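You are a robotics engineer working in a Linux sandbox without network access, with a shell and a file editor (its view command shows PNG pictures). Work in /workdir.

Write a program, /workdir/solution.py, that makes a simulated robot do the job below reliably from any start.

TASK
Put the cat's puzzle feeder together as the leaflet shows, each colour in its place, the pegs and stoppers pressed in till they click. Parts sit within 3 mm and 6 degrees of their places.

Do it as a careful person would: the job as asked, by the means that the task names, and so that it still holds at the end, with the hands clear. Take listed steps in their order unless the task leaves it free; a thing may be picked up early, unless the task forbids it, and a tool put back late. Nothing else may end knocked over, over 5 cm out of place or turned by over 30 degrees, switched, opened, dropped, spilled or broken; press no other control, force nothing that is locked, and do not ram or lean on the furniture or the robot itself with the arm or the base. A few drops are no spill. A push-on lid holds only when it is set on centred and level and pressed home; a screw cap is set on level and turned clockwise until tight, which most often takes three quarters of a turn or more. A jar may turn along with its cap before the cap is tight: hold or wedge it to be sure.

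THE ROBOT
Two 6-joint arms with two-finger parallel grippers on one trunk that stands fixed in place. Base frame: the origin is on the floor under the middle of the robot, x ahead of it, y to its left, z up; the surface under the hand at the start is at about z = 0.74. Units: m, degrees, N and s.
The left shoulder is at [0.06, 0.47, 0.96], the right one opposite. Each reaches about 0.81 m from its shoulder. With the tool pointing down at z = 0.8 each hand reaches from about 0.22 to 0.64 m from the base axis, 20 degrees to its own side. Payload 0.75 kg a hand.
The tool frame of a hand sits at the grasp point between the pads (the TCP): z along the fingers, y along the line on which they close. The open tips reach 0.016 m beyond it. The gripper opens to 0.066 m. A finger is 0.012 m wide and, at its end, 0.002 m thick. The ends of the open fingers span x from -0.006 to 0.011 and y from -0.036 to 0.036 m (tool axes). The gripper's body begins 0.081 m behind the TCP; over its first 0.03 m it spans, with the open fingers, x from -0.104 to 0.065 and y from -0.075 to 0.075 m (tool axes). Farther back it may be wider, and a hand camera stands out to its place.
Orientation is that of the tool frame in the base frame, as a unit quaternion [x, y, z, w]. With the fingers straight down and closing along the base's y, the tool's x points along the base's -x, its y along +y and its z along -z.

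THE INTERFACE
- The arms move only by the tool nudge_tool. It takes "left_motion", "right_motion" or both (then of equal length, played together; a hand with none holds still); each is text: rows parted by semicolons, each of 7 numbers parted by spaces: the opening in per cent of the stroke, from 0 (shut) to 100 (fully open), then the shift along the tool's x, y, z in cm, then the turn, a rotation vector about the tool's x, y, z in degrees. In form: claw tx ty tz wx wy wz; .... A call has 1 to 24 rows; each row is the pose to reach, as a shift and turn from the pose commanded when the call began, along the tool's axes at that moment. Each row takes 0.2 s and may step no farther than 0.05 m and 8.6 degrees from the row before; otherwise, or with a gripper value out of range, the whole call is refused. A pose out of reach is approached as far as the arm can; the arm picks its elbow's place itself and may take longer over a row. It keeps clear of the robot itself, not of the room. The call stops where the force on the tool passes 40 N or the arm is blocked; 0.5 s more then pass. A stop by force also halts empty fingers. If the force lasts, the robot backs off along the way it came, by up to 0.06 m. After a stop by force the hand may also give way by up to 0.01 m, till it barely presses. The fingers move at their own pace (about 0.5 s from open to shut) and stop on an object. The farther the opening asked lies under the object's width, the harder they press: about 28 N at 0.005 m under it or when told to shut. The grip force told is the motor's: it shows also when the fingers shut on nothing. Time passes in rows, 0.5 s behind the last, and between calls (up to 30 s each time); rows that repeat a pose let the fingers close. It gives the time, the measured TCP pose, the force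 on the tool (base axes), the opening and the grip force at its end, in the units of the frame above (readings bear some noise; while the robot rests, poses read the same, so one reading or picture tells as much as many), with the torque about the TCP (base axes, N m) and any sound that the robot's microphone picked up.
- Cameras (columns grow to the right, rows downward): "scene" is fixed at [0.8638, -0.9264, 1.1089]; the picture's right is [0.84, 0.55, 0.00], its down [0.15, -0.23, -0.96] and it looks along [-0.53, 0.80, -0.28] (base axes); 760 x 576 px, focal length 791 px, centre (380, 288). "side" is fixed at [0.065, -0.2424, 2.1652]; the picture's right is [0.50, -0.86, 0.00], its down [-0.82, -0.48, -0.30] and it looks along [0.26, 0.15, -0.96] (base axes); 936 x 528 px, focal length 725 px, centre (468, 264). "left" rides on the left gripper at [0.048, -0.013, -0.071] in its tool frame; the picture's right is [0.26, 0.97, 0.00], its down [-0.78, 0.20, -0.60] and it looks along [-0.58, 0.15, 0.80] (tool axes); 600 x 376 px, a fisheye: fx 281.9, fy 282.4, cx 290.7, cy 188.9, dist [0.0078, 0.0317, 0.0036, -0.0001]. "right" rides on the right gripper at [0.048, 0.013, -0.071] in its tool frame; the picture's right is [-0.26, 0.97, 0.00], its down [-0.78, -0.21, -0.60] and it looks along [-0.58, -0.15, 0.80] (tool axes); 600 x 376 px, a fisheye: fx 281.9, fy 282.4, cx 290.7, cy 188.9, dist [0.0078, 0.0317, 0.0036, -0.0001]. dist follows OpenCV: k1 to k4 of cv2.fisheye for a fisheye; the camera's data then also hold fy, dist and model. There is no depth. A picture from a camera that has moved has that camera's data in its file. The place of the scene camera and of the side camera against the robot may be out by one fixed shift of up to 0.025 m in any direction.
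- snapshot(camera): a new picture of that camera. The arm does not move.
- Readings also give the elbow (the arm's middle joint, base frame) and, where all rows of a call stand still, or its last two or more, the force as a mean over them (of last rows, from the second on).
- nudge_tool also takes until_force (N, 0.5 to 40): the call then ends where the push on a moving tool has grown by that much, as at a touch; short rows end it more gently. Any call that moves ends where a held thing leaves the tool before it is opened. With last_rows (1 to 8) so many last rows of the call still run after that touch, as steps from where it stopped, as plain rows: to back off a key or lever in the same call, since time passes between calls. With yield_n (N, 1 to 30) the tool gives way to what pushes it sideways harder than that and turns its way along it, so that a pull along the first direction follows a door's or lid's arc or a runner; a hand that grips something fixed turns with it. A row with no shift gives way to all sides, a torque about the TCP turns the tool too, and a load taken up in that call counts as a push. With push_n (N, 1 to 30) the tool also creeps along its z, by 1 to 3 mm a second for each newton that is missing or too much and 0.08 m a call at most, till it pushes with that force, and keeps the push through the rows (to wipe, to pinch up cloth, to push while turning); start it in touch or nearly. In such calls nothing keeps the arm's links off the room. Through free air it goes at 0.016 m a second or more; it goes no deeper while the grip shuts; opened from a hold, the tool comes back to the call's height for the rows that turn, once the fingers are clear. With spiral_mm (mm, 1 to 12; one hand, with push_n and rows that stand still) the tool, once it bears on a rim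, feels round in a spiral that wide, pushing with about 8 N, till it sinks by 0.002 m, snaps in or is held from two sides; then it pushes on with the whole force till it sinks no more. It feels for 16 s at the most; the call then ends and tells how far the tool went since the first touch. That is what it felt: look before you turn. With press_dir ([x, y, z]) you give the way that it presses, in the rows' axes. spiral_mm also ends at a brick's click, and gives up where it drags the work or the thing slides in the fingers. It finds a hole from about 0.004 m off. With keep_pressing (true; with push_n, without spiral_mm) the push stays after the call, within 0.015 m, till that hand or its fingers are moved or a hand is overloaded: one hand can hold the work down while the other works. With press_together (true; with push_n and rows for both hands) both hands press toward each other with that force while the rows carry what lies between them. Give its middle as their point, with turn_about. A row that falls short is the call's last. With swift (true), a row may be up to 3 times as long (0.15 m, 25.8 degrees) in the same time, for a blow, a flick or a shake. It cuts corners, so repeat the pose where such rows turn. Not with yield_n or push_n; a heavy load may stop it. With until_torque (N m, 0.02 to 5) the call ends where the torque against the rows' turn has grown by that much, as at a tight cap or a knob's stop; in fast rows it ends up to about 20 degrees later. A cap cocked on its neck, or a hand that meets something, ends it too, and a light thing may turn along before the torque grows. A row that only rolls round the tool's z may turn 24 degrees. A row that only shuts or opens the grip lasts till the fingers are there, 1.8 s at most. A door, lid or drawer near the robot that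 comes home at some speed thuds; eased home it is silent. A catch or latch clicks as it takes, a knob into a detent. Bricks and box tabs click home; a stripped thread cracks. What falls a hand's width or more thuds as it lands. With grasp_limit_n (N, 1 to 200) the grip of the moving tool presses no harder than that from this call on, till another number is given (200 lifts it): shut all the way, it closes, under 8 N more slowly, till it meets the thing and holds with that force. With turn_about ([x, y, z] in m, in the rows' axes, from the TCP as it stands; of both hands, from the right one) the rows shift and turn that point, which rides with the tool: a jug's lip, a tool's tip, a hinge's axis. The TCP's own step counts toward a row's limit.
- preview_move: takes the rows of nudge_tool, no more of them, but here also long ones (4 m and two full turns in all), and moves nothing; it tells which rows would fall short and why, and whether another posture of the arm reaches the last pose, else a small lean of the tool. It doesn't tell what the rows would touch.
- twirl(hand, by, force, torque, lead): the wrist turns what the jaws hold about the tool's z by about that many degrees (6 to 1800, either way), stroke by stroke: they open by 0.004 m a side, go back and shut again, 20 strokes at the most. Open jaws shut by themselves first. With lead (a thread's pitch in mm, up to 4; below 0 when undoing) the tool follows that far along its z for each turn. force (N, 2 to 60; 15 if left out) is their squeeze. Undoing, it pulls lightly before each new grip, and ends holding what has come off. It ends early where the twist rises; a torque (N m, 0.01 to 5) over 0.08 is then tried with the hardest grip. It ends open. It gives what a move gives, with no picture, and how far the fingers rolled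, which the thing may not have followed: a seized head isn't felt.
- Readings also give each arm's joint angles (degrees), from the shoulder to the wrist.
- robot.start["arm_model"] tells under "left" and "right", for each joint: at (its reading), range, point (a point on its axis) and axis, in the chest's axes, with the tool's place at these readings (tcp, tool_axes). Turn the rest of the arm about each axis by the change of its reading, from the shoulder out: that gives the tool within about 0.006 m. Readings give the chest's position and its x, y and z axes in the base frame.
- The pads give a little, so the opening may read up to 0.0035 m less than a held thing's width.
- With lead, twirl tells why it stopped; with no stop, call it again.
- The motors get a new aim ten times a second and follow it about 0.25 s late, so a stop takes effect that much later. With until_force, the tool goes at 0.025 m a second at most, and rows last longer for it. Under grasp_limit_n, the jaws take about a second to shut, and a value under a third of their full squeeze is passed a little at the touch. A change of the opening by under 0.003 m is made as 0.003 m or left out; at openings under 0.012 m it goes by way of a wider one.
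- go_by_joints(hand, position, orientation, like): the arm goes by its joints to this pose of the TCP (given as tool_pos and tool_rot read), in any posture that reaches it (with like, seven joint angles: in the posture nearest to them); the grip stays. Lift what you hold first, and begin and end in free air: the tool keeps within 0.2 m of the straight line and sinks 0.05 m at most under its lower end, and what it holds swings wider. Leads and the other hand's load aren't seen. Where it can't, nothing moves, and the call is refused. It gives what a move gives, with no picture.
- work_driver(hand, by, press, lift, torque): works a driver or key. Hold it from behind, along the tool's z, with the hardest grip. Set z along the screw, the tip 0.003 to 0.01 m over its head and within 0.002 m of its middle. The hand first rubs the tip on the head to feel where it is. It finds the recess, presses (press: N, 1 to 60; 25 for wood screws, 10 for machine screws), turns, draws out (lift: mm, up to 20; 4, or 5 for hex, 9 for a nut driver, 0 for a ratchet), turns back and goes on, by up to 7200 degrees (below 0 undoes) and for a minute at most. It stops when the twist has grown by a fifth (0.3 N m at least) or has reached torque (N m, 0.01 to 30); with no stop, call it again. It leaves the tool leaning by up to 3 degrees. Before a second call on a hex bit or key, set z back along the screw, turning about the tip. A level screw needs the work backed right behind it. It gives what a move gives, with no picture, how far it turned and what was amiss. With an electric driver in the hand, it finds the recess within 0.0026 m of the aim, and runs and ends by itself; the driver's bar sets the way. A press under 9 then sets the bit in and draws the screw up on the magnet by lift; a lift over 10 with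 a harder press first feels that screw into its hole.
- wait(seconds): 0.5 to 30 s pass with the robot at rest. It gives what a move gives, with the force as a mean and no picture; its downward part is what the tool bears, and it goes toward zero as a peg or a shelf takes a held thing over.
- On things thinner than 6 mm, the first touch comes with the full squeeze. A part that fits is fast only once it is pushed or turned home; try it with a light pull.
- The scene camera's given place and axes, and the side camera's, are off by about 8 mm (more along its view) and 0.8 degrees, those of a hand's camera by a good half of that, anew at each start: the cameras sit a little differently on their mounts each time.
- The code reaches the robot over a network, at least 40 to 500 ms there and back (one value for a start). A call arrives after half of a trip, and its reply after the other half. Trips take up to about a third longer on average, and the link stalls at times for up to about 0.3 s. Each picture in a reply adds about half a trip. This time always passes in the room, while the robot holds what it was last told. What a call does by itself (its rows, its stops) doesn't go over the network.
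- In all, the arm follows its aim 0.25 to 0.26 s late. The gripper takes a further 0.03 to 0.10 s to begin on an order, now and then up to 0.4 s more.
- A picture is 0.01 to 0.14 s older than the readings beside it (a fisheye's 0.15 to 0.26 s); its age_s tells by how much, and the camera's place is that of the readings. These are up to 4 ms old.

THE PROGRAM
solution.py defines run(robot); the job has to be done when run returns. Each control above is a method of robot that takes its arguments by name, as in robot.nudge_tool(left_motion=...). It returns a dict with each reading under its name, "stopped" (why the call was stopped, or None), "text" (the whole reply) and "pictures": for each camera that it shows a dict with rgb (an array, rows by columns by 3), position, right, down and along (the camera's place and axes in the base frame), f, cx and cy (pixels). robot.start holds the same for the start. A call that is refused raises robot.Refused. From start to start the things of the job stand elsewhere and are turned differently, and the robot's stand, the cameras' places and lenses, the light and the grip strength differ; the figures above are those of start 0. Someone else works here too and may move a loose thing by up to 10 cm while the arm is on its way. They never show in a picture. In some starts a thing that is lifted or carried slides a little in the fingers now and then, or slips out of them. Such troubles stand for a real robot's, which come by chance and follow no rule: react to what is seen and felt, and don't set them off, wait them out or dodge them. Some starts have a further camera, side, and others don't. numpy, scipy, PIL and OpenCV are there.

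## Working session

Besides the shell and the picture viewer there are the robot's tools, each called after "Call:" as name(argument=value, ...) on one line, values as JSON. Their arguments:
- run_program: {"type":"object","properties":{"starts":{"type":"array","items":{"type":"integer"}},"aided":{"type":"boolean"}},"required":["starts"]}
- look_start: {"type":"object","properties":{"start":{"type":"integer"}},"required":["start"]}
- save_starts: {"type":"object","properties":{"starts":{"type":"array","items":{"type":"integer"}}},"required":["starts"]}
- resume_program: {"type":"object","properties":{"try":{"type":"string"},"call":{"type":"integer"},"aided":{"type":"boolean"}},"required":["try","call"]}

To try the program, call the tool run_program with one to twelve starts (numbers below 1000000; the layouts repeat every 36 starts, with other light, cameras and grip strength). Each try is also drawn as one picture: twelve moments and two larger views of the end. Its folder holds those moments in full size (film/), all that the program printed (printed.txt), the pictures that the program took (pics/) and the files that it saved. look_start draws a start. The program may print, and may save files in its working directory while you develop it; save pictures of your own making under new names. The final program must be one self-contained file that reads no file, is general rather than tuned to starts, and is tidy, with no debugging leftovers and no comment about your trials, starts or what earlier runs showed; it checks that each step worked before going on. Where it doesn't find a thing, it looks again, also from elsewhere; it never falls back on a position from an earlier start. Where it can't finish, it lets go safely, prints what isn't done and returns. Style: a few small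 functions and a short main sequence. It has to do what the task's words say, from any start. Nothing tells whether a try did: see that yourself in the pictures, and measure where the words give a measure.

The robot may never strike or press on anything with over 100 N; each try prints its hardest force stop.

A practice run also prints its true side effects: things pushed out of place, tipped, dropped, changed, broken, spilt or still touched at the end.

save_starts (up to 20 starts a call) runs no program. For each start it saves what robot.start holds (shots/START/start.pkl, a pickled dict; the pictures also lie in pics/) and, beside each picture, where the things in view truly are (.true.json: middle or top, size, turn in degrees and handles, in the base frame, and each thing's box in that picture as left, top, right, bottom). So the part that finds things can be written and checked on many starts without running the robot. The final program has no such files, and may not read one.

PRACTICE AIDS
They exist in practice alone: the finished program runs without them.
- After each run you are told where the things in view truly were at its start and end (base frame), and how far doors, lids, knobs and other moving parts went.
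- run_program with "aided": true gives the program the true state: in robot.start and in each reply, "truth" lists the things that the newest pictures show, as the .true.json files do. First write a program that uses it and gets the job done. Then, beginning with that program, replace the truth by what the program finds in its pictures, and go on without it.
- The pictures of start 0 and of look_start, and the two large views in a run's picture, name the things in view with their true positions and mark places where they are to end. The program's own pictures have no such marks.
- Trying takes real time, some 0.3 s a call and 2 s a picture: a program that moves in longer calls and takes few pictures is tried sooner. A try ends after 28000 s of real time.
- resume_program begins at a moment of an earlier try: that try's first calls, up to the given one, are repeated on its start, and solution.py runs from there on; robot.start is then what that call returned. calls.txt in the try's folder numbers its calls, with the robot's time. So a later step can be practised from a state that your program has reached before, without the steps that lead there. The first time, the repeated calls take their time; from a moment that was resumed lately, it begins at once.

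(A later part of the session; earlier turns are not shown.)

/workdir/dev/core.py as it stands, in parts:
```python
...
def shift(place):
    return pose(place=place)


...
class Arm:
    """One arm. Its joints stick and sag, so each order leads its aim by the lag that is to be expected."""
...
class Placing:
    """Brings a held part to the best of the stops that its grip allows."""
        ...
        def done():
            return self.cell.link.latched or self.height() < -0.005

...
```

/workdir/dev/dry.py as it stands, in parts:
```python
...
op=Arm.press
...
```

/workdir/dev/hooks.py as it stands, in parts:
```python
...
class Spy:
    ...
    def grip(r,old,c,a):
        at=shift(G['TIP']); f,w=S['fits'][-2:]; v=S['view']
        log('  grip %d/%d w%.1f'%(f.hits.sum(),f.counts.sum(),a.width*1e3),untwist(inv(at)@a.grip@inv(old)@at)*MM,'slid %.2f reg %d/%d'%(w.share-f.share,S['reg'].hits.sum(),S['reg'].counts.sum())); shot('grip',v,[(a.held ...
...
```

```bash
cd /workdir; cat src/p8_work.py
```

```text
# ---------------------------------------------------------------- finding

SEARCH_ORDER = [KIT[i] for i in (0, 5, 1, 7, 8, 9, 3, 4, 6, 2)]


def zigzag(us, vs):
    return [(u, v) for i, u in enumerate(us) for v in vs[::(-1) ** i]]


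SURVEYS = [(zigzag((-0.13, -0.38), (-0.14, -0.03, 0.08)) + zigzag((0.13, 0.38), (0.08, -0.03, -0.14)), 0.28, 90),
           (zigzag((-0.47, -0.27), (-0.12, 0.12)) + [(0, -0.14), (0, 0.14)] + zigzag((0.27, 0.47), (0.12, -0.12)), 0.22, 45),
           (zigzag((-0.52, -0.34, -0.16), (-0.08, 0.18)) + zigzag((0.16, 0.34, 0.52), (0.18, -0.08)), 0.22, 135)]


def survey(cell, spots, distance, heading=90):
    """Looks at the spots in turn and adds the missing parts that show."""
    for spot in spots:
        view = cell.look_at(np.array([*spot[:2], 0]), distance, heading)
        cell.views = cell.views[-40:] + ([view] if view else [])
    for view in cell.views:
        cell.rig.register(view, cell.things())
    if not cell.parts:
        cell.find_leaflet()
        for arm in cell.arms:
            cell.balance(arm)
    cell.hints = []
    for kind in filter(cell.lacks, SEARCH_ORDER):
        cell.search(kind, cell.views)
        for view in cell.views:
            view.maps.pop(kind.paint, None)


def hunt(cell, enough):
    """Looks round the place where a part was lost and then, till there is enough, all over and closely at faint finds."""
    if cell.lost_at is not None:
        near, cell.lost_at = cell.lost_at, None
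        survey(cell, [near - 0.03 * Y, near + 0.05 * Y], 0.24)
    for spots, distance, heading in SURVEYS:
        if not enough():
            survey(cell, spots, distance, heading)
        if cell.hints and not enough():
            survey(cell, cell.hints[:6], 0.17, 180 - heading)
    for part in [part for part in cell.parts if part.score < SURE]:
        make_sure(cell, part)


def offset(kind, A, B):
    """How far apart (m) and how far turned (degrees) two poses of a part are, but for its symmetry."""
    turn = Rotation.from_matrix((inv(A) @ B @ kind.turns)[:, :3, :3]).magnitude().min()
    tilt = np.arccos(min(1, abs(A[:3, 2] @ B[:3, 2]) if len(kind.turns) > len(ROUND) else A[:3, 2] @ B[:3, 2]))
    return norm(carry(A, kind.shape.middle[None]) - carry(B, kind.shape.middle[None]))[0], (turn if kind.turns is HALF else tilt) / DEG


def within(kind, A, B, far, turned):
    return np.less(offset(kind, A, B), (far, turned)).all()


def laid_flat(cell, kind, T):
    """The pose in which a part would rest squarely on what is under it, if T is near to one."""
    homes = [home for home in cell.homes(kind) if within(kind, home, T, 0.003, 6)]
    ups = np.vstack([Z, -Z, X, -X, Y, -Y] if kind.turns is HALF else [Z, -Z, unit(T[2, :3] * [1, 1, 0])]) @ T[:3, :3].T
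    lean, middle = np.cross(ups[ups[:, 2].argmax()], Z), shift(carry(T, kind.shape.middle[None])[0])
    flat = middle @ twist([0, 0, 0, *lean]) @ inv(middle) @ T
    rim = carry(flat, kind.shape.points)
    rise = homes[0][2, 3] - flat[2, 3] if homes else (cell.terrain()(rim) - rim[:, 2]).max()
    return shift(rise * Z) @ flat if norm(lean) < 0.4 and abs(rise) < 0.004 else None


def recheck(cell, part, views):
    """The best fit of a resting part in fresh views, at its pose or at others near it."""
    kind = part.kind
    cell.parts.remove(part)
    best = cell.weigh(kind, part.pose, views, (2, 2, 1, 50, 50, 70), (3.5, 2.5, 1.5))
    if best.score < 0.75:
        masks = [cell.unexplained(view) for view in views]
        others = [cell.weigh(kind, T, views) for T in cell.guesses(kind, part.centre, views, masks, cell.terrain())]
        best = max([best] + cell.apart(others),
                   key=lambda one: (one.score + 0.08 * (one is best)) / (1 + spill(kind.paint, kind.shape, one.pose, views)))
    flat = laid_flat(cell, kind, best.pose)
    if flat is not None:
        flat = cell.weigh(kind, flat, views, (1, 1, 0.08, 1.5, 1.5, 30), ())
        best = flat if flat.score > best.score - 0.08 else best
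    cell.parts.append(part)
    return best


def make_sure(cell, part, view=None, least=LIKELY):
    """Rechecks a part in this view or, failing that, from two sides. One that doesn't show is forgotten."""
    views, finds = [], [recheck(cell, part, [view])] if view else []
    if not finds or finds[0].score < LIKELY:
        views = [view for view in (cell.look_at(part.centre, 0.17, heading) for heading in (45, 135)) if view]
        finds += [recheck(cell, part, views)] if views else [part]
    best = max(finds, key=lambda one: one.score)
    if best.score < least:
        forget(cell, part, views)
        raise Trouble(f"the {part.kind.name} isn't where it was")
    part.pose, part.score = best.pose, SURE


def forget(cell, part, views=()):
    cell.parts.remove(part)
    cell.views, cell.lost_at = list(views), part.centre
    cell.blanks.append(part.centre)


# ---------------------------------------------------------------- handling

def check_hold(cell, arm, wary=False):
    """Measures how the held part lies in the fingers: near to how it was taken, unless it has plainly slid.
    A wary check also tries whether it has swung far round between them."""
    def measure(T, sigma, blurs=(2.5, 1.5), trust=0.1):
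        T, found = fit_pose(kind.shape, T, [bare], np.array(sigma) * 1e-3, tips, lambda _: fingers, blurs=blurs, gap=0.008, trust=trust)
        return found.share, inv(tool) @ T

    if arm.width < 0.002:
        raise Trouble(f"the {arm.held.kind.name} slipped out")
    view, kind, planes = cell.watch(arm), arm.held.kind, faces(FINGER[0]) @ shift(-arm.width / 2 * Y)
    bare, tool, fingers = View(view.picture, arm, False), view.pose @ inv(arm.mount), np.array([planes, planes * [1, -1, 1, 1]]) @ arm.mount
    bare.pose, tips, before, plane = view.pose, tool @ shift(TIP), tool @ arm.first_grip, SQUARE @ tool[:3, [0, 2, 1]].T
    near, arm.grip = measure(before, (0.7, 0.3, 0.7, 15, 20, 15))
    others = [measure(before, (3, 0.5, 3, 40, 150, 40), (6, 4, 2.5, 1.5), 0.02)]
    if wary and near < 0.7:
        swings = shift(0.002 * plane) @ (tips @ spin(1, np.arange(-45, 46, 3) * DEG) @ inv(tips) @ before)[:, None]
        others += [measure(T, (1.5, 0.3, 1.5, 15, 50, 15)) for T in likeliest(kind, swings, plane, [view], [view.clear])]
    share, slid = max(others, key=lambda one: one[0])
    if share > max(near + 0.1, 0.65 if wary else 0.35):
        arm.grip = arm.first_grip = slid


def follow_part(part, before, tool):
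    """The tool's pose for a part that turned out to lie a little otherwise; round parts don't turn it about their axis."""
    middle = shift(part.kind.shape.middle)
    step = untwist(inv(before @ middle) @ part.pose @ middle)
    step[5] *= part.kind.turns is HALF
    return before @ middle @ twist(step) @ inv(before @ middle) @ tool


def close_on(part, leg, tool):
    """Goes in from the stand-off and shuts the fingers. Returns whether they hold the part."""
    arm = leg.arm
    arm.creep(tool @ shift(-0.012 * Z))
    arm.step(tool)
    arm.squeeze(0)
    arm.grip = arm.first_grip = shift(-(inv(arm.tool()) @ tool @ shift(TIP))[1, 3] * Y) @ inv(arm.tool()) @ part.pose
    if abs(arm.width + 0.001 - leg.grasp.width) < (0.007 if leg.grasp.rough else 0.003) and arm.width > 0.002:
        return True
    arm.let_go(leg.opening)
    return False


def take(cell, part, leg):
    arm, before = leg.arm, part.pose
    stand_off = arm.joints(leg.tool @ shift(-BACK * Z))
    cell.use(arm)
    cell.travel(arm, stand_off, leg.opening)
    make_sure(cell, part, cell.watch(arm))
    tool = follow_part(part, before, leg.tool)
    if not within(part.kind, before, part.pose, 0.008, 20) or gaps(tool[None], np.vstack(hand(leg.opening)), cell.obstacles(part)).min() < -0.0045:
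        raise Trouble(f"the {part.kind.name} lies otherwise")
    cell.use(arm)
    if norm(arm.tool()[:3, 3] - arm.tool(stand_off)[:3, 3]) > 0.015:
        cell.travel(arm, stand_off, leg.opening)
        cell.watch(arm)
    if not close_on(part, leg, tool):
        forget(cell, part)
        raise Trouble(f"the fingers missed the {part.kind.name}")
    arm.held, cell.views = part, []
    arm.glide(shift(LIFT * Z) @ arm.tool())
    check_hold(cell, arm)


def pass_on(cell, part, first, second):
    giver, taker, kind = first.arm, second.arm, part.kind
    cell.travel(giver, giver.joints(first.offer))
    check_hold(cell, giver)
    hulls = np.vstack([cell.obstacles(part), giver.hulls() - BERTH / 2])
    air = Stop(part.pose).rate([taker], kind, [second.grasp], hulls)
    if np.isinf(air.cost).all():
        raise Trouble(f"the {kind.name} can't be passed on")
    second = air.leg(0)
    cell.travel(taker, taker.joints(second.tool @ shift(-BACK * Z)), second.opening)
    view, before = cell.look(taker), part.pose
    part.pose = fit_pose(kind.shape, before, [view], np.array([2, 2, 2, 20, 20, 20]) * 1e-3, shift(part.centre),
                         lambda view: giver.hulls() @ view.pose, blurs=(5, 3.5, 2.5, 1.5), gap=0.008, trust=0.1)[0]
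    if not close_on(part, second, follow_part(part, before, second.tool)):
        raise Trouble(f"the other hand missed the {kind.name}")
    taker.held = part
    giver.let_go(first.opening)
    cell.park(giver)
    check_hold(cell, taker)


class Placing:
    """Brings a held part to the best of the stops that its grip allows."""

    def __init__(self, cell, arm, stops):
        kind, hulls = arm.held.kind, cell.obstacles(arm.held)
        stops = [stop.rate([arm], kind, [Grasp(inv(arm.grip), arm.width + 0.002)], hulls) for stop in stops + last_resorts(cell, arm)]
        self.cell, self.arm, self.stop = cell, arm, min(stops, key=lambda stop: stop.cost.min() + stop.rest)
        if np.isinf(self.stop.cost).all():
            raise Trouble(f"the {kind.name} can't be put down")
        self.leg, depth = self.stop.leg(0), kind.shape.corners @ self.stop.pose[2, :3]
        self.turn, self.foot = inv(self.stop.pose) @ self.leg.tool @ arm.grip, kind.shape.corners[depth < depth.min() + 0.0015].mean(0)
        self.foot = carry(inv(self.turn), self.foot[None])

    def target(self):
        return (self.stop.pose if self.stop.goal is None else self.cell.rig.base @ self.stop.goal) @ self.turn

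    def tool(self, height):
        """The tool's pose with the part this high over its place."""
        return shift(height * Z) @ self.target() @ inv(self.arm.grip)

    def height(self):
        return (carry(self.arm.tool() @ self.arm.grip, self.foot) - carry(self.target(), self.foot))[0, 2]

    def is_in(self):
        return self.height() < 0.45 * self.stop.entry

    def press(self, height, forces, done, aside=np.eye(4)):
        """Presses ever harder till it is done. A push aims only a little lower, or the soft arm would swerve."""
        for force in forces:
            if not done():
                level = max(height, self.height() - 0.003) if force else height
                self.arm.step(aside @ self.tool(level), force, carry(self.arm.grip, self.foot)[0])

    def enter(self, attempt):
        """Lines the part up and lowers it into its hole. Later attempts aim a little aside, or feel for the hole."""
        arm, entry = self.arm, self.stop.entry
        aside = shift(RNG.normal(size=3) * [1, 1, 0] * (0.0006 if attempt > 1 else 0))
        arm.creep(self.tool(entry + 0.009))
        check_hold(self.cell, arm, attempt > 1)
        arm.creep(aside @ self.tool(entry + 0.003))
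        arm.step(aside @ self.tool(entry - 0.006))
        self.cell.rig.jolt(2e-4)
        if attempt in (3, 5, 7) and self.height() > entry - 0.003:
            arm.seek()
            self.cell.rig.jolt(0.0015)
        if self.height() < entry - arm.held.kind.lead:
            self.press(-0.001, (4, 8, 13) if arm.held.kind.clicks else (0, 6, 10), self.is_in)
        return self.is_in()

    def click(self):
        """Presses till it clicks, at need again a little to either side."""
        def done():
            return self.cell.link.latched or self.height() < -0.005

        for side in (0, 0.0012, -0.0012):
            aside = shift(side * self.target()[:3, 0])
            if side and not done():
                self.arm.step(aside @ self.tool(0.006))
            self.press(0, (8, 13, 18, 24), done, aside)

    def lower(self):
        arm, kind, entry = self.arm, self.arm.held.kind, self.stop.entry
        self.cell.travel(arm, arm.joints(self.tool(entry + 0.025)))
        check_hold(self.cell, arm)
        if not entry:
            arm.creep(self.tool(0.008))
        elif not any(map(self.enter, range(8))):
            raise Trouble(f"the {kind.name} won't go in")
        if kind.clicks and self.stop.goal is not None:
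            self.click()
        else:
            self.press(-0.001, (0, 3) if entry else (0,), lambda: self.height() < 0.0015)
        arm.anchor()


def push_home(cell, part, goal):
    """Presses a part in from above with the shut fingertips."""
    top = (0, part.kind.shape.corners[:, 2].max(), 0)
    pokes = pinches(0, 0, STEEP, top) + pinches(0, 0, STEEP, top, turn=ACROSS)
    stop = Stop(cell.rig.base @ goal).rate(cell.arms, part.kind, pokes, cell.obstacles(part))
    if np.isfinite(stop.cost).any():
        leg = stop.leg(stop.cost.argmin())
        cell.use(leg.arm)
        cell.travel(leg.arm, leg.arm.joints(shift(0.035 * Z) @ leg.tool), 0)
        cell.watch(leg.arm)
        leg.arm.creep(shift(0.012 * Z) @ leg.tool)
        for force in (0, 8, 14, 20, 26):
            if not cell.link.latched:
                leg.arm.step(leg.tool, force)
        part.goal = goal if cell.link.latched else None
        leg.arm.glide(shift(LIFT * Z) @ leg.tool)


def put(cell, arm, stops):
    """Puts the held part at one of the stops and checks it there: by its click, or else by sight."""
    part, kind, link, placing = arm.held, arm.held.kind, cell.link, Placing(cell, arm, stops)
    goal, link.latched = placing.stop.goal, False
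    try:
        placing.lower()
    except Trouble:
        if not (link.latched and placing.is_in()):
            raise
    part.pose, part.goal = placing.target(), goal if link.latched else None
    arm.let_go(placing.leg.opening)
    if goal is not None and link.latched:
        return
    part.goal, leeway = None, 1 + 0.3 * min(part.fittings, 2)
    part.fittings += goal is not None
    make_sure(cell, part, cell.watch(arm), FAINT if placing.stop.entry else LIKELY)
    if goal is not None and kind.clicks and within(kind, part.pose, placing.target(), 0.01, 10):
        push_home(cell, part, goal)
    elif not kind.clicks and within(kind, part.pose, placing.target(), 0.0025 * leeway, 5 * leeway):
        part.goal = goal


def recover(cell):
    """After trouble: backs both hands off, finds a moved base again and puts down what is still held."""
    for arm in sorted(cell.arms, key=lambda arm: arm.held is not None):
        hulls, part = cell.obstacles(arm.held), arm.held
        if part and arm.width < 0.002:
            arm.held = None
            forget(cell, part)
        if arm.held and part.centre[2] < 0.13:
            arm.glide(shift(0.025 * Z) @ arm.tool())
        elif not arm.held and gaps(arm.tool()[None], np.vstack(hand(arm.width)), hulls).min() < 0.015:
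            arm.let_go(max(arm.opening, arm.width + 0.008))
    if cell.stray:
        cell.find_base()
    for arm in cell.arms:
        if arm.held:
            check_hold(cell, arm, True)
            put(cell, arm, chart(cell, arm.held, arm.held.kind.goals[0], arm.held.kind.grasps, cell.obstacles(arm.held))[1:])


def move(cell, part, goal, doubt, aside=False):
    legs, stops = plan(cell, part, goal, doubt, aside)
    take(cell, part, legs[0])
    if legs[1:]:
        pass_on(cell, part, *legs)
    put(cell, legs[-1].arm, stops)


def persist(cell, action, done, tries=20):
    """Repeats an action, with more doubt after each trouble, till it is done. Raises the last trouble if it never is."""
    trouble, troubles = None, 0
    for _ in range(tries):
        try:
            if trouble:
                recover(cell)
            trouble = None
            if not done():
                action(min(0.4 * troubles, 2))
        except Trouble as new:
            trouble, troubles = new, troubles + 1
        if done() and not trouble:
            return
    raise trouble or Trouble("it didn't stay in place")


# ---------------------------------------------------------------- the job

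def take_stock(cell):
    """Finds the parts, and puts aside those that would be out of reach by the time of their step."""
    def complete():
        return not any(map(cell.lacks, KIT))

    def stuck():
        return [part for part in cell.parts if trapped(cell, part)]

    def advance(doubt):
        hunt(cell, complete)
        for part in RNG.permutation(stuck())[:1]:
            move(cell, part, part.kind.goals[0], doubt, True)

    persist(cell, lambda _: cell.orient(), lambda: cell.leaflet is not None, 3)
    with suppress(Trouble):
        persist(cell, advance, lambda: complete() and min(part.score for part in cell.parts) >= SURE and not stuck(), 8)


def fit_part(cell, kind, goal):
    """Brings a part of the kind to the goal, at need by way of other stops."""
    def advance(doubt):
        hunt(cell, lambda: cell.loose(kind))
        if not cell.loose(kind):
            raise Trouble(f"no {kind.name} was found")
        move(cell, choose(cell, cell.loose(kind), goal, doubt), goal, doubt)
    persist(cell, advance, lambda: any(part.goal is goal for part in cell.parts))


def hardest_first(cell, goals):
    shoulders = carry(cell.rig.robot, np.array([[0.06, 0.47, 0.96], [0.06, -0.47, 0.96]]))
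    return sorted(goals, key=lambda goal: -norm(shoulders - (cell.rig.base @ goal)[:3, 3]).min())


def assemble(cell):
    for kind in KIT:
        for goal in hardest_first(cell, kind.goals):
            fit_part(cell, kind, goal)


def inspect(cell):
    """Looks once more at the fences and the covers, which only rest in their places. One that has left it counts as loose."""
    for word in ("fence", "cover"):
        parts = [part for part in cell.parts if part.kind.name.endswith(word)]
        view = cell.look_at(np.mean([part.centre for part in parts], 0), 0.19)
        for part in parts if view and not cell.stray else []:
            goal, part.goal = part.goal, None
            with suppress(Trouble):
                make_sure(cell, part, view, FAINT)
                part.goal = goal if within(part.kind, part.pose, cell.rig.base @ goal, 0.004, 12) else None


def clear_hands(cell):
    """Puts down what is still held and takes both hands away."""
    with suppress(Trouble):
        recover(cell)
    for arm in cell.arms:
        with suppress(Trouble):
            cell.park(arm)


def run(robot):
    cell = Cell(robot)
    try:
        take_stock(cell)
        assemble(cell)
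        inspect(cell)
        assemble(cell)
    except Trouble as trouble:
        fitted = [part.kind for part in cell.parts if part.goal is not None]
        print(f"Stopped: {trouble}. Not done:", ", ".join(kind.name for kind in KIT if fitted.count(kind) < len(kind.goals)))
    clear_hands(cell)
```

```bash
cd /workdir/dev; cat hooks.py extra.py mk.sh sub.py; echo -----; cat dry.py; echo ----; cat b1.py; echo ---; cat rp.py
```

```text
"Logging wrappers; patches the globals of solution.py."
import time, pickle, os, traceback, numpy as np, cv2, re
np.set_printoptions(linewidth=200,precision=1,suppress=True)
class Out(BaseException): pass
class Spy:
    def __init__(s,robot): s.r=robot; s.start=robot.start; s.Refused=robot.Refused; s.f=open('log.pkl','wb'); s.n=0; s.last=robot.start; s.on=lambda *a:0; s.put('start',{},robot.start)
    def put(s,m,k,r):
        r=dict(r); r['pictures']={c:{a:b for a,b in p.items() if a!='rgb'} for c,p in r.get('pictures',{}).items()}
        pickle.dump((m,k,r),s.f); s.f.flush()
    def __getattr__(s,name):
        fn=getattr(s.r,name)
        def call(**k):
            r=fn(**k); s.n+=1; s.last=r; s.put(name,k,r); s.on(name,k,r); return r
        return call
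def restore(G,c,path):
    d=pickle.load(open(path,'rb')); K=G['KIT']; c.rig.__dict__.update(d['rig']); c.leaflet=d['leaflet']; c.oriented=True
    c.parts=[G['Part'](K[i],T,None if g is None else K[i].goals[g],s) for i,T,g,s in d['parts']]
    for a,e in zip(c.arms,d['arms']):
        for k in ('mount','gains','opening','order','bias','grip'): setattr(a,k,e[k])
        a.first_grip=a.grip; a.held=None if e['held'] is None else c.parts[e['held']]
    return d
def install(G):
    F=open('trace.txt','w'); S={}; os.makedirs('v',exist_ok=True); inv,carry,untwist,shift=G['inv'],G['carry'],G['untwist'],G['shift']; MM=np.repeat([1e3,57.3],3)
    def log(*a): print('%4d'%S['spy'].n,*a,file=F,flush=True)
    G['log']=log
    def safe(f,*a,**k):
        try: return f(*a,**k)
        except Exception: log('HOOK',traceback.format_exc()[-300:])
    def wrap(owner,name,before=None,after=None):
        old=owner.get(name) if isinstance(owner,dict) else getattr(owner,name,None)
        if old is None: return print('no hook',name)
        def new(*a,**k):
            t=safe(before,*a,**k) if before else None
            r=old(*a,**k)
            if after: safe(after,r,t,*a,**k)
            return r
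        owner.__setitem__(name,new) if isinstance(owner,dict) else setattr(owner,name,new)
    def shot(tag,view,items):
        im=cv2.resize(view.rgb,None,fx=2,fy=2,interpolation=cv2.INTER_CUBIC); cell=S['cell']
        for shape,T,col,gap in [(G['BASE'],cell.rig.base,(0,255,255),.02),(G['MAT'],np.eye(4),(0,255,0),.03)]+[(a,b,(255,0,255),.012) for a,b in items]:
            C=inv(view.pose)@T
            for u in view.project(carry(C,view.outline(shape,C,gap)[0])): cv2.circle(im,tuple(int(x) for x in ((u+.5)*2-.5)*16),14,col,-1,cv2.LINE_AA,4)
        cv2.imwrite('v/%04d_%s.jpg'%(S['spy'].n,tag),im[...,::-1])
    def on(name,k,r):
        if time.time()-S['t']>G.get('LIMIT',3000) or os.path.exists('/tmp/stop') or os.path.exists('stop'): raise Out()
        extra=[l for l in r['text'].split('\n') if not re.match(r'(time_s|left_|right_|chest|left joints allow|right joints allow|stops so far)',l) and l.strip()]
        if extra and name!='snapshot': log('   TEXT',' | '.join(extra)[:300])
    def lean(T): return '%.0f'%(np.degrees(np.arccos(-T[2,2]))*(1 if T[2,0]<0 else -1))
    def save(tag):
        c=S['cell']; K=G['KIT']
        pickle.dump(dict(n=S['spy'].n,rig=c.rig.__dict__,leaflet=c.leaflet,parts=[(K.index(p.kind),p.pose,None if p.goal is None else [g is p.goal for g in p.kind.goals].index(True),p.score) for p in c.parts],
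            readings={k:v for k,v in c.link.readings.items() if k!='pictures'},
            arms=[dict(mount=a.mount,gains=a.gains,opening=a.opening,order=a.order,bias=a.bias,grip=a.grip,q=a.q,width=a.width,held=c.parts.index(a.held) if a.held else None) for a in c.arms]),open('v/%04d_%s.pkl'%(S['spy'].n,tag),'wb'))
    Cell,Arm,Rig,Placing=G['Cell'],G['Arm'],G['Rig'],G['Placing']
    def born(r,t,c,robot):
        S.update(cell=c)
        if G.get('RESUME'): S['spy'].n=restore(G,c,G['RESUME'])['n']
    wrap(Cell,'__init__',after=born)
    def complain(s,t):
        Exception.__init__(s,t)
        if 'no way there' in t: return log('   (refused)')
        log('TROUBLE',t); S['T'].append('%d:%s'%(S['spy'].n,str(t)[:28]))
    G['Trouble'].__init__=complain
    wrap(G,'fit',before=lambda *a,**k:0,after=lambda r,*a,**k:S.update(fits=(S.get('fits',[])+[r])[-3:]))
    def looked(v,t,c,a):
        f=S['fits'][-1]; S.update(view=v,reg=f); d=(c.rig.state[:3]-t)*[1e3,1e3,57.3]
        if c.stray or f.share<.6 or abs(d).max()>.7: log('   look',f.hits,f.counts,'STRAY'*c.stray,'base moved',d)
        if c.stray: shot('stray',v,[])
    wrap(Cell,'look',before=lambda c,a:c.rig.state[:3].copy(),after=looked)
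    wrap(Cell,'find_base',before=lambda c:log('find_base'))
    wrap(G,'survey',after=lambda r,t,c,*a:log('survey',len(c.views),' '.join('%s%d'%(p.kind.name[:2],100*p.score) for p in c.parts if p.goal is None),'missing',[k.name for k in G['KIT'] if c.lacks(k)],'hints',len(c.hints)))
    wrap(G,'fit_part',before=lambda c,k,g:not any(p.goal is g for p in c.parts) and (log('=====',k.name,g[:3,3]*1e3),S.update(n0=S['spy'].n)),after=lambda r,t,c,k,g:t and (log('DONE',k.name,S['spy'].n-S['n0']),S['R'].append(k.name[:2])))
    wrap(G,'inspect',before=lambda c:log('INSPECT'),after=lambda r,t,c:S['R'].append('ok' if sum(p.goal is not None for p in c.parts)==20 else 'REDO'))
    wrap(G,'plan',before=lambda *a:save('plan'),after=lambda r,t,c,p,g,doubt,*a:log('plan',p.kind.name,p.centre*1e3,'up',p.pose[2,:3],' > '.join('%s%s w%.0f o%.0f lean %s c%.1f'%(l.arm.name,'*'*l.grasp.rough,l.grasp.width*1e3,l.opening*1e3,lean(l.tool),l.grasp.cost) for l in r[0]),'doubt %.1f'%doubt,a))
    wrap(G,'recheck',before=lambda c,p,v:p.pose,after=lambda b,T,c,p,views:(log('  recheck %.2f'%b.score,np.array(G['offset'](p.kind,T,b.pose))*[1e3,1]),shot('check',views[-1],[(p.kind.shape,b.pose)])))
    wrap(G,'close_on',after=lambda r,t,p,l,tool:r and log('  closed w%.1f'%(l.arm.width*1e3),'miss',untwist(inv(tool)@l.arm.tool())*MM))
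    wrap(Arm,'let_go',before=lambda a,o:(S.pop('ins',0),log('  let_go w%.1f'%(a.width*1e3))))
    def grip(r,old,c,a):
        at=shift(G['TIP']); f,w=S['fits'][-2:]; v=S['view']
        log('  grip %d/%d w%.1f'%(f.hits.sum(),f.counts.sum(),a.width*1e3),untwist(inv(at)@a.grip@inv(old)@at)*MM,'slid %.2f reg %d/%d'%(w.share-f.share,S['reg'].hits.sum(),S['reg'].counts.sum())); shot('grip',v,[(a.held.kind.shape,v.pose@inv(a.mount)@a.grip)])
    wrap(G,'check_hold',before=lambda c,a:a.grip,after=grip)
    wrap(Placing,'__init__',after=lambda r,t,p,c,a,stops:(S.update(ins=p),log('  place','GOAL' if p.stop.goal is not None else 'rack' if p.stop.entry else 'last' if p.stop.rest>150 else 'spot',p.target()[:3,3]*1e3,'cost %.1f rest %.1f lean %s q'%(p.stop.cost.min(),p.stop.rest,lean(p.tool(0))),(a.joints(p.tool(0))*57.3).round())))
    def sent(r,t,a,*x,**k):
        p=S.get('ins')
        if p and p.arm is a and a.held:
            d=(carry(a.tool()@a.grip,p.foot)-carry(p.target(),p.foot))[0]-[0,0,p.stop.entry]
            log('     at',d*1e3,untwist(a.tool()@inv(p.tool(0)))[3:]*57.3,'F',np.array(S['spy'].last[a.name+'_contact_force']).round())
    wrap(Arm,'go',after=sent); wrap(Arm,'anchor',after=sent)
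    wrap(Arm,'seek',before=lambda a:log('   seek'))
    wrap(G,'push_home',before=lambda *a:log('  push_home'))
    wrap(G,'recover',before=lambda *a:(S.pop('ins',0),log('  recover')))
    oldfp=G['fit_pose']
    def fit_pose(shape,T,views,*a,**k):
        r=oldfp(shape,T,views,*a,**k)
        if k.get('trust')==0.1 and k.get('blurs')[0]==5: safe(lambda:(log('  passed %d/%d'%(r[1].hits.sum(),r[1].counts.sum()),r[1].x*MM),shot('pass',views[0],[(shape,r[0])])))
        return r
    G['fit_pose']=fit_pose
    def routed(path,t,c,a,start,end):
        sp=np.vstack(G['hand'](a.width)); h=np.vstack([c.obstacles(a.held),c.other(a).hulls()])
        if a.held: sp=np.vstack([sp,np.c_[carry(a.grip,a.held.kind.shape.samples),np.zeros(40)]])
        P=[start]+path; Q=np.vstack([np.linspace(u,v,6) for u,v in zip(P,P[1:])]); g=G['gaps'](a.tool(Q),sp,h).min(1)
        if g.min()<.004: log('   ROUTE gap %.1f at %d/%d ends %.1f %.1f'%(g.min()*1e3,g.argmin(),len(g),g[0]*1e3,g[-1]*1e3))
    wrap(Cell,'route',after=routed)
    real=G['run']
    def run(robot):
        S.update(spy=Spy(robot),T=[],R=[],t=time.time()); S['spy'].on=on; t=time.time()
        try: real(S['spy'])
        except Out: print('OUT')
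        except Exception: log(traceback.format_exc()); print('CRASH',traceback.format_exc()[-300:])
        safe(save,'end'); line=' '.join(S['R'])+' | calls %d troubles %d real %.0f cpu %.0f'%(S['spy'].n,len(S['T']),time.time()-t,time.process_time()); print(line); log('END',line)
    return run
LIMIT=4200
cd /workdir; cat src/p*.py > dev/core.py
[ "$1" = sol ] && cat dev/core.py $2 dev/hook.py > solution.py
true
def sub(f,*pairs):
    s=open('/workdir/src/'+f).read()
    for a,b in zip(pairs[::2],pairs[1::2]):
        assert s.count(a)==1,(f,a,s.count(a))
        s=s.replace(a,b)
    open('/workdir/src/'+f,'w').write(s)
def between(f,a,b,new):
    s=open('/workdir/src/'+f).read(); i=s.index(a); j=s.index(b,i) if b else len(s)
    open('/workdir/src/'+f,'w').write(s[:i]+new+s[j:])
P1,P2,P3,P4,P5,P6,P7,P8='p1_geometry.py p2_models.py p3_vision.py p4_arm.py p5_plan.py p6_cell.py p7_route.py p8_work.py'.split()
-----
"Dry run of the executor with a perfect robot and no vision: python dry.py 006_start37"
import sys,os,pickle,glob,time,numpy as np
import core; from core import *
import hooks
from spy import load
name=sys.argv[1]; os.makedirs('/tmp/dry/'+name,exist_ok=True); os.chdir('/tmp/dry/'+name)
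old=pickle.load(open(f'/tmp/cell_{name}.pkl','rb')); L=load(f'/workdir/runs/{name}/log.pkl')
class Mock:
    class Refused(Exception): pass
    def __init__(s):
        s.start=L[0][2]; s.r={k:v for k,v in s.start.items() if k!='pictures'}; s.cmd={}; s.want=0.0; s.time=0; s.snap=False
    def out(s,text=''): return dict(s.r,text=text,stopped=None,pictures=s.start['pictures'])
    def put(s,h,T):
        side=1 if h=='left' else -1; s.cmd[h]=T; o=solve_arm(side,T); arm=[a for a in CELL[0].arms if a.name==h][0]
        lo,hi=(o+(o-arm.order_for(o,w*np.ones(6))) for w in (1,-1)); q=np.clip(arm.q,np.minimum(lo,hi),np.maximum(lo,hi))
        T=links(side,q)[1]; s.r[h+'_tool_pos']=T[:3,3]; s.r[h+'_tool_rot']=Rotation.from_matrix(T[:3,:3]).as_quat()
    def go_by_joints(s,hand,position,orientation,like):
        s.put(hand,pose(Rotation.from_quat(orientation).as_matrix(),position)); t,s.snap=s.snap,False; return s.out('heard: snap' if t else '')
    def wait(s,seconds): return s.out()
    def snapshot(s,camera): return s.out()
    def nudge_tool(s,left_motion=None,right_motion=None,**k):
        h='left' if left_motion else 'right'; R=np.array([r.split() for r in (left_motion or right_motion).split(';')],float)
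        P=twist(np.vstack([np.zeros(6),R[:,1:]/np.repeat([100,1/DEG],3)])); d=untwist(inv(P[:-1])@P[1:])
        if len(R)>24 or norm(d[:,:3]).max()>.05 or norm(d[:,3:]).max()>8.6*DEG: raise s.Refused('step')
        s.put(h,s.cmd[h]@P[-1]); s.r[h+'_grip_width']=R[-1,0]*STROKE/100 if R[-1,0]>0 else s.want
        return s.out()
def convert(rig,d):
    rig.robot=d['robot']; s=d['state']; rig.state[:3]=s[18:]
    for side,sl in ((1,slice(0,9)),(-1,slice(9,18))):
        st,jo,_,_=Rig.errors(side,rig.state); st[:3]=s[sl][6:]; jo[:]=s[sl][:6]
CELL=[]; M=Mock()
def orient(c):
    CELL.append(c); convert(c.rig,old.rig.__dict__); c.leaflet=old.leaflet; c.oriented=True
    for a,b in zip(c.arms,old.arms): a.mount=b.mount; a.anchor()
    c.parts=[Part(KIT[i],T,score=s) for i,T,s in pickle.load(open(f'/tmp/parts_{name}.pkl','rb'))]
Cell.orient=orient
F=Fit(np.zeros(21),np.eye(21),np.array([100.,100]),np.array([100.,100]))
core.fit=lambda *a,**k:F
Rig.register=lambda s,v,b:bool(core.fit())
core.fit_pose=lambda shape,T,*a,**k:(T,core.fit() and Fit(np.zeros(6),0,F.hits,F.counts))
core.hunt=lambda c,e:[setattr(p,'score',SURE) for p in c.parts]
Cell.lacks=lambda c,k:0
core.inspect=lambda c:0
core.recheck=lambda c,p,v:Part(p.kind,p.pose,score=.9)
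oc=core.close_on
def close_on(part,leg,tool): M.want=leg.grasp.width-.001; return oc(part,leg,tool)
core.close_on=close_on
op=Arm.press
def press(a,tool,at,forces,done): M.snap=len(forces)>3 and not done(); op(a,tool,at,forces,done)
Arm.press=press
of=core.fit_part
core.fit_part=lambda c,k,g:of(c,k,g) if c.loose(k) else None
hooks.install(core.__dict__)(M)
----
"first-survey stopper search with several paints"
from rp import *
import pickle,sys
old=View.likeness
def likeness(self,paint):
    if len(paint)==5: return old(self,paint)
    if paint not in self.maps:
        t=cv2.GaussianBlur(self.rgb.astype(np.float32).sum(2),(0,0),.8); rel=t/(cv2.blur(t,(paint[6],)*2)+1)
        self.maps[paint]=(old(self,paint[:5])*(0.5+0.5*np.tanh((paint[5]-rel)/.06))).astype(np.uint8)
    return self.maps[paint]
View.likeness=likeness
P0=KIT[2].paint
for name in sys.argv[1:]:
    R=Run(name); L=open(R.dir+'/trace.txt').read(); n1=int(re.search(r'(\d+) survey',L)[1])
    c=R.cell(0); c.rig.jolt(.003,.002); truth=[p.centre for p in c.parts if p.kind is KIT[2]]
    if '280' in name: truth.append(np.array([-.1406,-.0933,.007]))
    V=[R.view(c,n) for n in R.snaps if n<=n1][2:]
    for v in V+V: c.rig.register(v,c.things())
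    rest=[p for p in c.parts if p.kind is not KIT[2]]; out=[]
    for paint in (P0,P0+(.88,81),P0+(.92,61),P0[:4]+(110,.85,101)):
        KIT[2].paint=paint; c.parts=list(rest); c.hints=[]; c.search(KIT[2],V); F=c.parts[len(rest):]
        out.append(' '.join('%d%s'%(p.score*100,'' if min([norm(p.centre-t) for t in truth]+[9])<.008 else '?') for p in F).ljust(7)+' h%d'%len(c.hints))
    print(name,len(truth),' | '.join(out),flush=True)
---
"Helpers to revisit a logged run."
from tools import *
import pickle, hooks, core
class Dead:
    def __init__(s,start): s.start=start
class Run:
    def __init__(s,name):
        s.dir=glob.glob('/workdir/runs/'+name)[0]; s.L=load(s.dir+'/log.pkl'); s.saves=sorted(glob.glob(s.dir+'/v/*.pkl'))
        s.snaps=[n for n,(m,k,r) in enumerate(s.L) if m=='snapshot']; s.files=sorted(f for f in glob.glob(s.dir+'/pics/*.png') if not f.split('/')[-1].startswith('000'))
        s.files.sort(key=lambda f:int(f.split('/')[-1].split('_')[0]))
    def picture(s,n):
        m,k,r=s.L[n]; p=dict(r['pictures'][k['camera']]); f=s.files[s.snaps.index(n)]; assert k['camera'] in f; p['rgb']=cv2.imread(f)[...,::-1].copy(); return p
    def readings(s,n):
        r={}
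        for m,k,x in s.L[max(0,n-6):n+1]: r.update(x)
        return r
    def cell(s,n,after=False):
        F=[f for f in s.saves if int(f.split('/')[-1][:4])<=n] or s.saves[:1]
        c=Cell(Dead(s.L[0][2])); hooks.restore(core.__dict__,c,s.saves[min(len(F),len(s.saves)-1)] if after else F[-1]); c.link.readings=s.readings(n); return c
    def view(s,c,n):
        c.link.readings=s.readings(n); arm=[a for a in c.arms if a.name==s.L[n][1]['camera']][0]; return View(s.picture(n),arm)
```

```bash
cd /workdir/dev; python - <<'E'
s=open('hooks.py').read()
s=s.replace("""    def grip(r,old,c,a):
        at=shift(G['TIP']); f,w=S['fits'][-2:]; v=S['view']""","""    def grip(r,old,c,a,*_):
        at=shift(G['TIP']); k=[i for i,x in enumerate(S['fits']) if x is S['reg']][-1]; f=S['fits'][k+1]; w=max(S['fits'][k+2:],key=lambda x:x.share); v=S['view']""")
s=s.replace("before=lambda c,a:a.grip,after=grip","before=lambda c,a,*_:a.grip,after=grip")
s=s.replace("(S.get('fits',[])+[r])[-3:]","(S.get('fits',[])+[r])[-9:]")
open('hooks.py','w').write(s)
s=open('dry.py').read()
s=s.replace("""op=Arm.press
def press(a,tool,at,forces,done): M.snap=len(forces)>3 and not done(); op(a,tool,at,forces,done)
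Arm.press=press""","""op=Placing.press
def press(p,height,forces,done,*a): M.snap=len(forces)>3 and not done(); op(p,height,forces,done,*a)
Placing.press=press""")
open('dry.py','w').write(s)
E
cat b2.py; echo; cat b3.py; cat hook.py; ls /tmp/cell_* | head -20
```

```text
exec(open('b1.py').read().split('for name in')[0])
def ranks(c,kind,views,truth):
    ground=c.terrain(); masks={v:c.unexplained(v) for v in views}
    spots = grid(np.linspace(-0.62, 0.62, 310), np.arange(-0.2, 0.38, 0.004), [0]).reshape(310, -1, 3)
    spots[..., 2] = ground(spots) + np.ptp(kind.shape.corners, axis=0).min() / 2
    heat, blur = painted(kind.paint, spots, views, masks.values()), kind.shape.radius / 0.016
    heat[(outside(MAT.hulls[1:, :12], spots.reshape(-1, 3)) < 0.004).any(0).reshape(heat.shape)] *= 0.4
    heat = cv2.GaussianBlur(heat, (0, 0), blur) - 1.3 * cv2.GaussianBlur(heat, (0, 0), 3 * blur)
    peaks = (heat == cv2.dilate(heat, np.ones((5, 5)))) & (heat > 0.02)
    P=spots[peaks][np.argsort(-heat[peaks])]; H=-np.sort(-heat[peaks]); out=[]
    for t in truth:
        i=np.flatnonzero(norm((P-t)[:,:2])<.012); out.append('%d:%d'%(i[0],100*H[i[0]]) if len(i) else '-')
    return ' '.join(out).ljust(11)+'/%d'%len(P)
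for name in sys.argv[1:]:
    R=Run(name); L=open(R.dir+'/trace.txt').read(); n1=int(re.search(r'(\d+) survey',L)[1])
    c=R.cell(0); c.rig.jolt(.003,.002); truth=[p.centre for p in c.parts if p.kind is KIT[2] and min(norm(p.centre[:2]-r) for r in np.array(STOPPER_RACK))>.01]
    if '280' in name: truth.append(np.array([-.1406,-.0933,.007]))
    V=[R.view(c,n) for n in R.snaps if n<=n1][2:]
    for v in V+V: c.rig.register(v,c.things())
    c.parts=[p for p in c.parts if p.kind is not KIT[2]]; out=[]
    for paint in (P0,P0+(.88,81),P0+(.92,61),P0+(.85,61)):
        KIT[2].paint=paint; out.append(ranks(c,KIT[2],V,truth))
    print(name,' | '.join(out),flush=True)

exec(open('b1.py').read().split('for name in')[0])
IM=[]
def ranks(c,kind,views,truth):
    ground=c.terrain(); masks={v:c.unexplained(v) for v in views}
    spots = grid(np.linspace(-0.62, 0.62, 310), np.arange(-0.2, 0.38, 0.004), [0]).reshape(310, -1, 3)
    spots[..., 2] = ground(spots) + np.ptp(kind.shape.corners, axis=0).min() / 2
    heat, blur = painted(kind.paint, spots, views, masks.values()), kind.shape.radius / 0.016
    heat[(outside(MAT.hulls[1:, :12], spots.reshape(-1, 3)) < 0.004).any(0).reshape(heat.shape)] *= 0.4
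    heat = cv2.GaussianBlur(heat, (0, 0), blur) - 1.3 * cv2.GaussianBlur(heat, (0, 0), 3 * blur)
    peaks = (heat == cv2.dilate(heat, np.ones((5, 5)))) & (heat > 0.02)
    P=spots[peaks][np.argsort(-heat[peaks])]; H=-np.sort(-heat[peaks]); out=[]
    for t in truth:
        i=np.flatnonzero(norm((P-t)[:,:2])<.012); out.append('%d:%d'%(i[0],100*H[i[0]]) if len(i) else '-')
    im=cv2.applyColorMap(np.clip(heat.T[::-1]*600,0,255).astype(np.uint8),cv2.COLORMAP_INFERNO)[...,::-1].copy(); im=cv2.resize(im,None,fx=2.5,fy=2.5)
    for t in truth: cv2.circle(im,(int((t[0]+.62)*625),int((.38-t[1])*625)),14,(0,255,0),1)
    IM.append(im)
    return ' '.join(out).ljust(11)+'/%d'%len(P)
for name in sys.argv[1:]:
    R=Run(name); L=open(R.dir+'/trace.txt').read(); n1=int(re.search(r'(\d+) survey',L)[1])
    c=R.cell(0); c.rig.jolt(.003,.002); truth=[p.centre for p in c.parts if p.kind is KIT[2] and min(norm(p.centre[:2]-r) for r in np.array(STOPPER_RACK))>.01]
    if '280' in name: truth.append(np.array([-.1406,-.0933,.007]))
    V=[R.view(c,n) for n in R.snaps if n<=n1][2:]
    for v in V+V: c.rig.register(v,c.things())
    c.parts=[p for p in c.parts if p.kind is not KIT[2]]; out=[]
    for paint in (P0+(.85,61),):
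        KIT[2].paint=paint; out.append(ranks(c,KIT[2],V,truth))
    print(name,' | '.join(out),flush=True)
sheet(IM,'/workdir/pics/a.png',2,labels=sys.argv[1:])


# ======== development hooks
import sys as _sys, time as _time, pickle as _pickle, os as _os, traceback as _tb, functools as _ft
_sys.path.insert(0, '/workdir/dev')
import hooks as _hooks
run = _hooks.install(globals())
/tmp/cell_006_start36.pkl
/tmp/cell_006_start37.pkl
/tmp/cell_006_start39.pkl
/tmp/cell_006_start41.pkl
/tmp/cell_006_start51.pkl
/tmp/cell_006_start52.pkl
/tmp/cell_006_start56.pkl
/tmp/cell_006_start58.pkl
/tmp/cell_006_start60.pkl
/tmp/cell_006_start64.pkl
/tmp/cell_006_start66.pkl
/tmp/cell_006_start71.pkl
/tmp/cell_007_start100.pkl
/tmp/cell_007_start72.pkl
/tmp/cell_007_start73.pkl
/tmp/cell_007_start75.pkl
/tmp/cell_007_start80.pkl
/tmp/cell_007_start96.pkl
```

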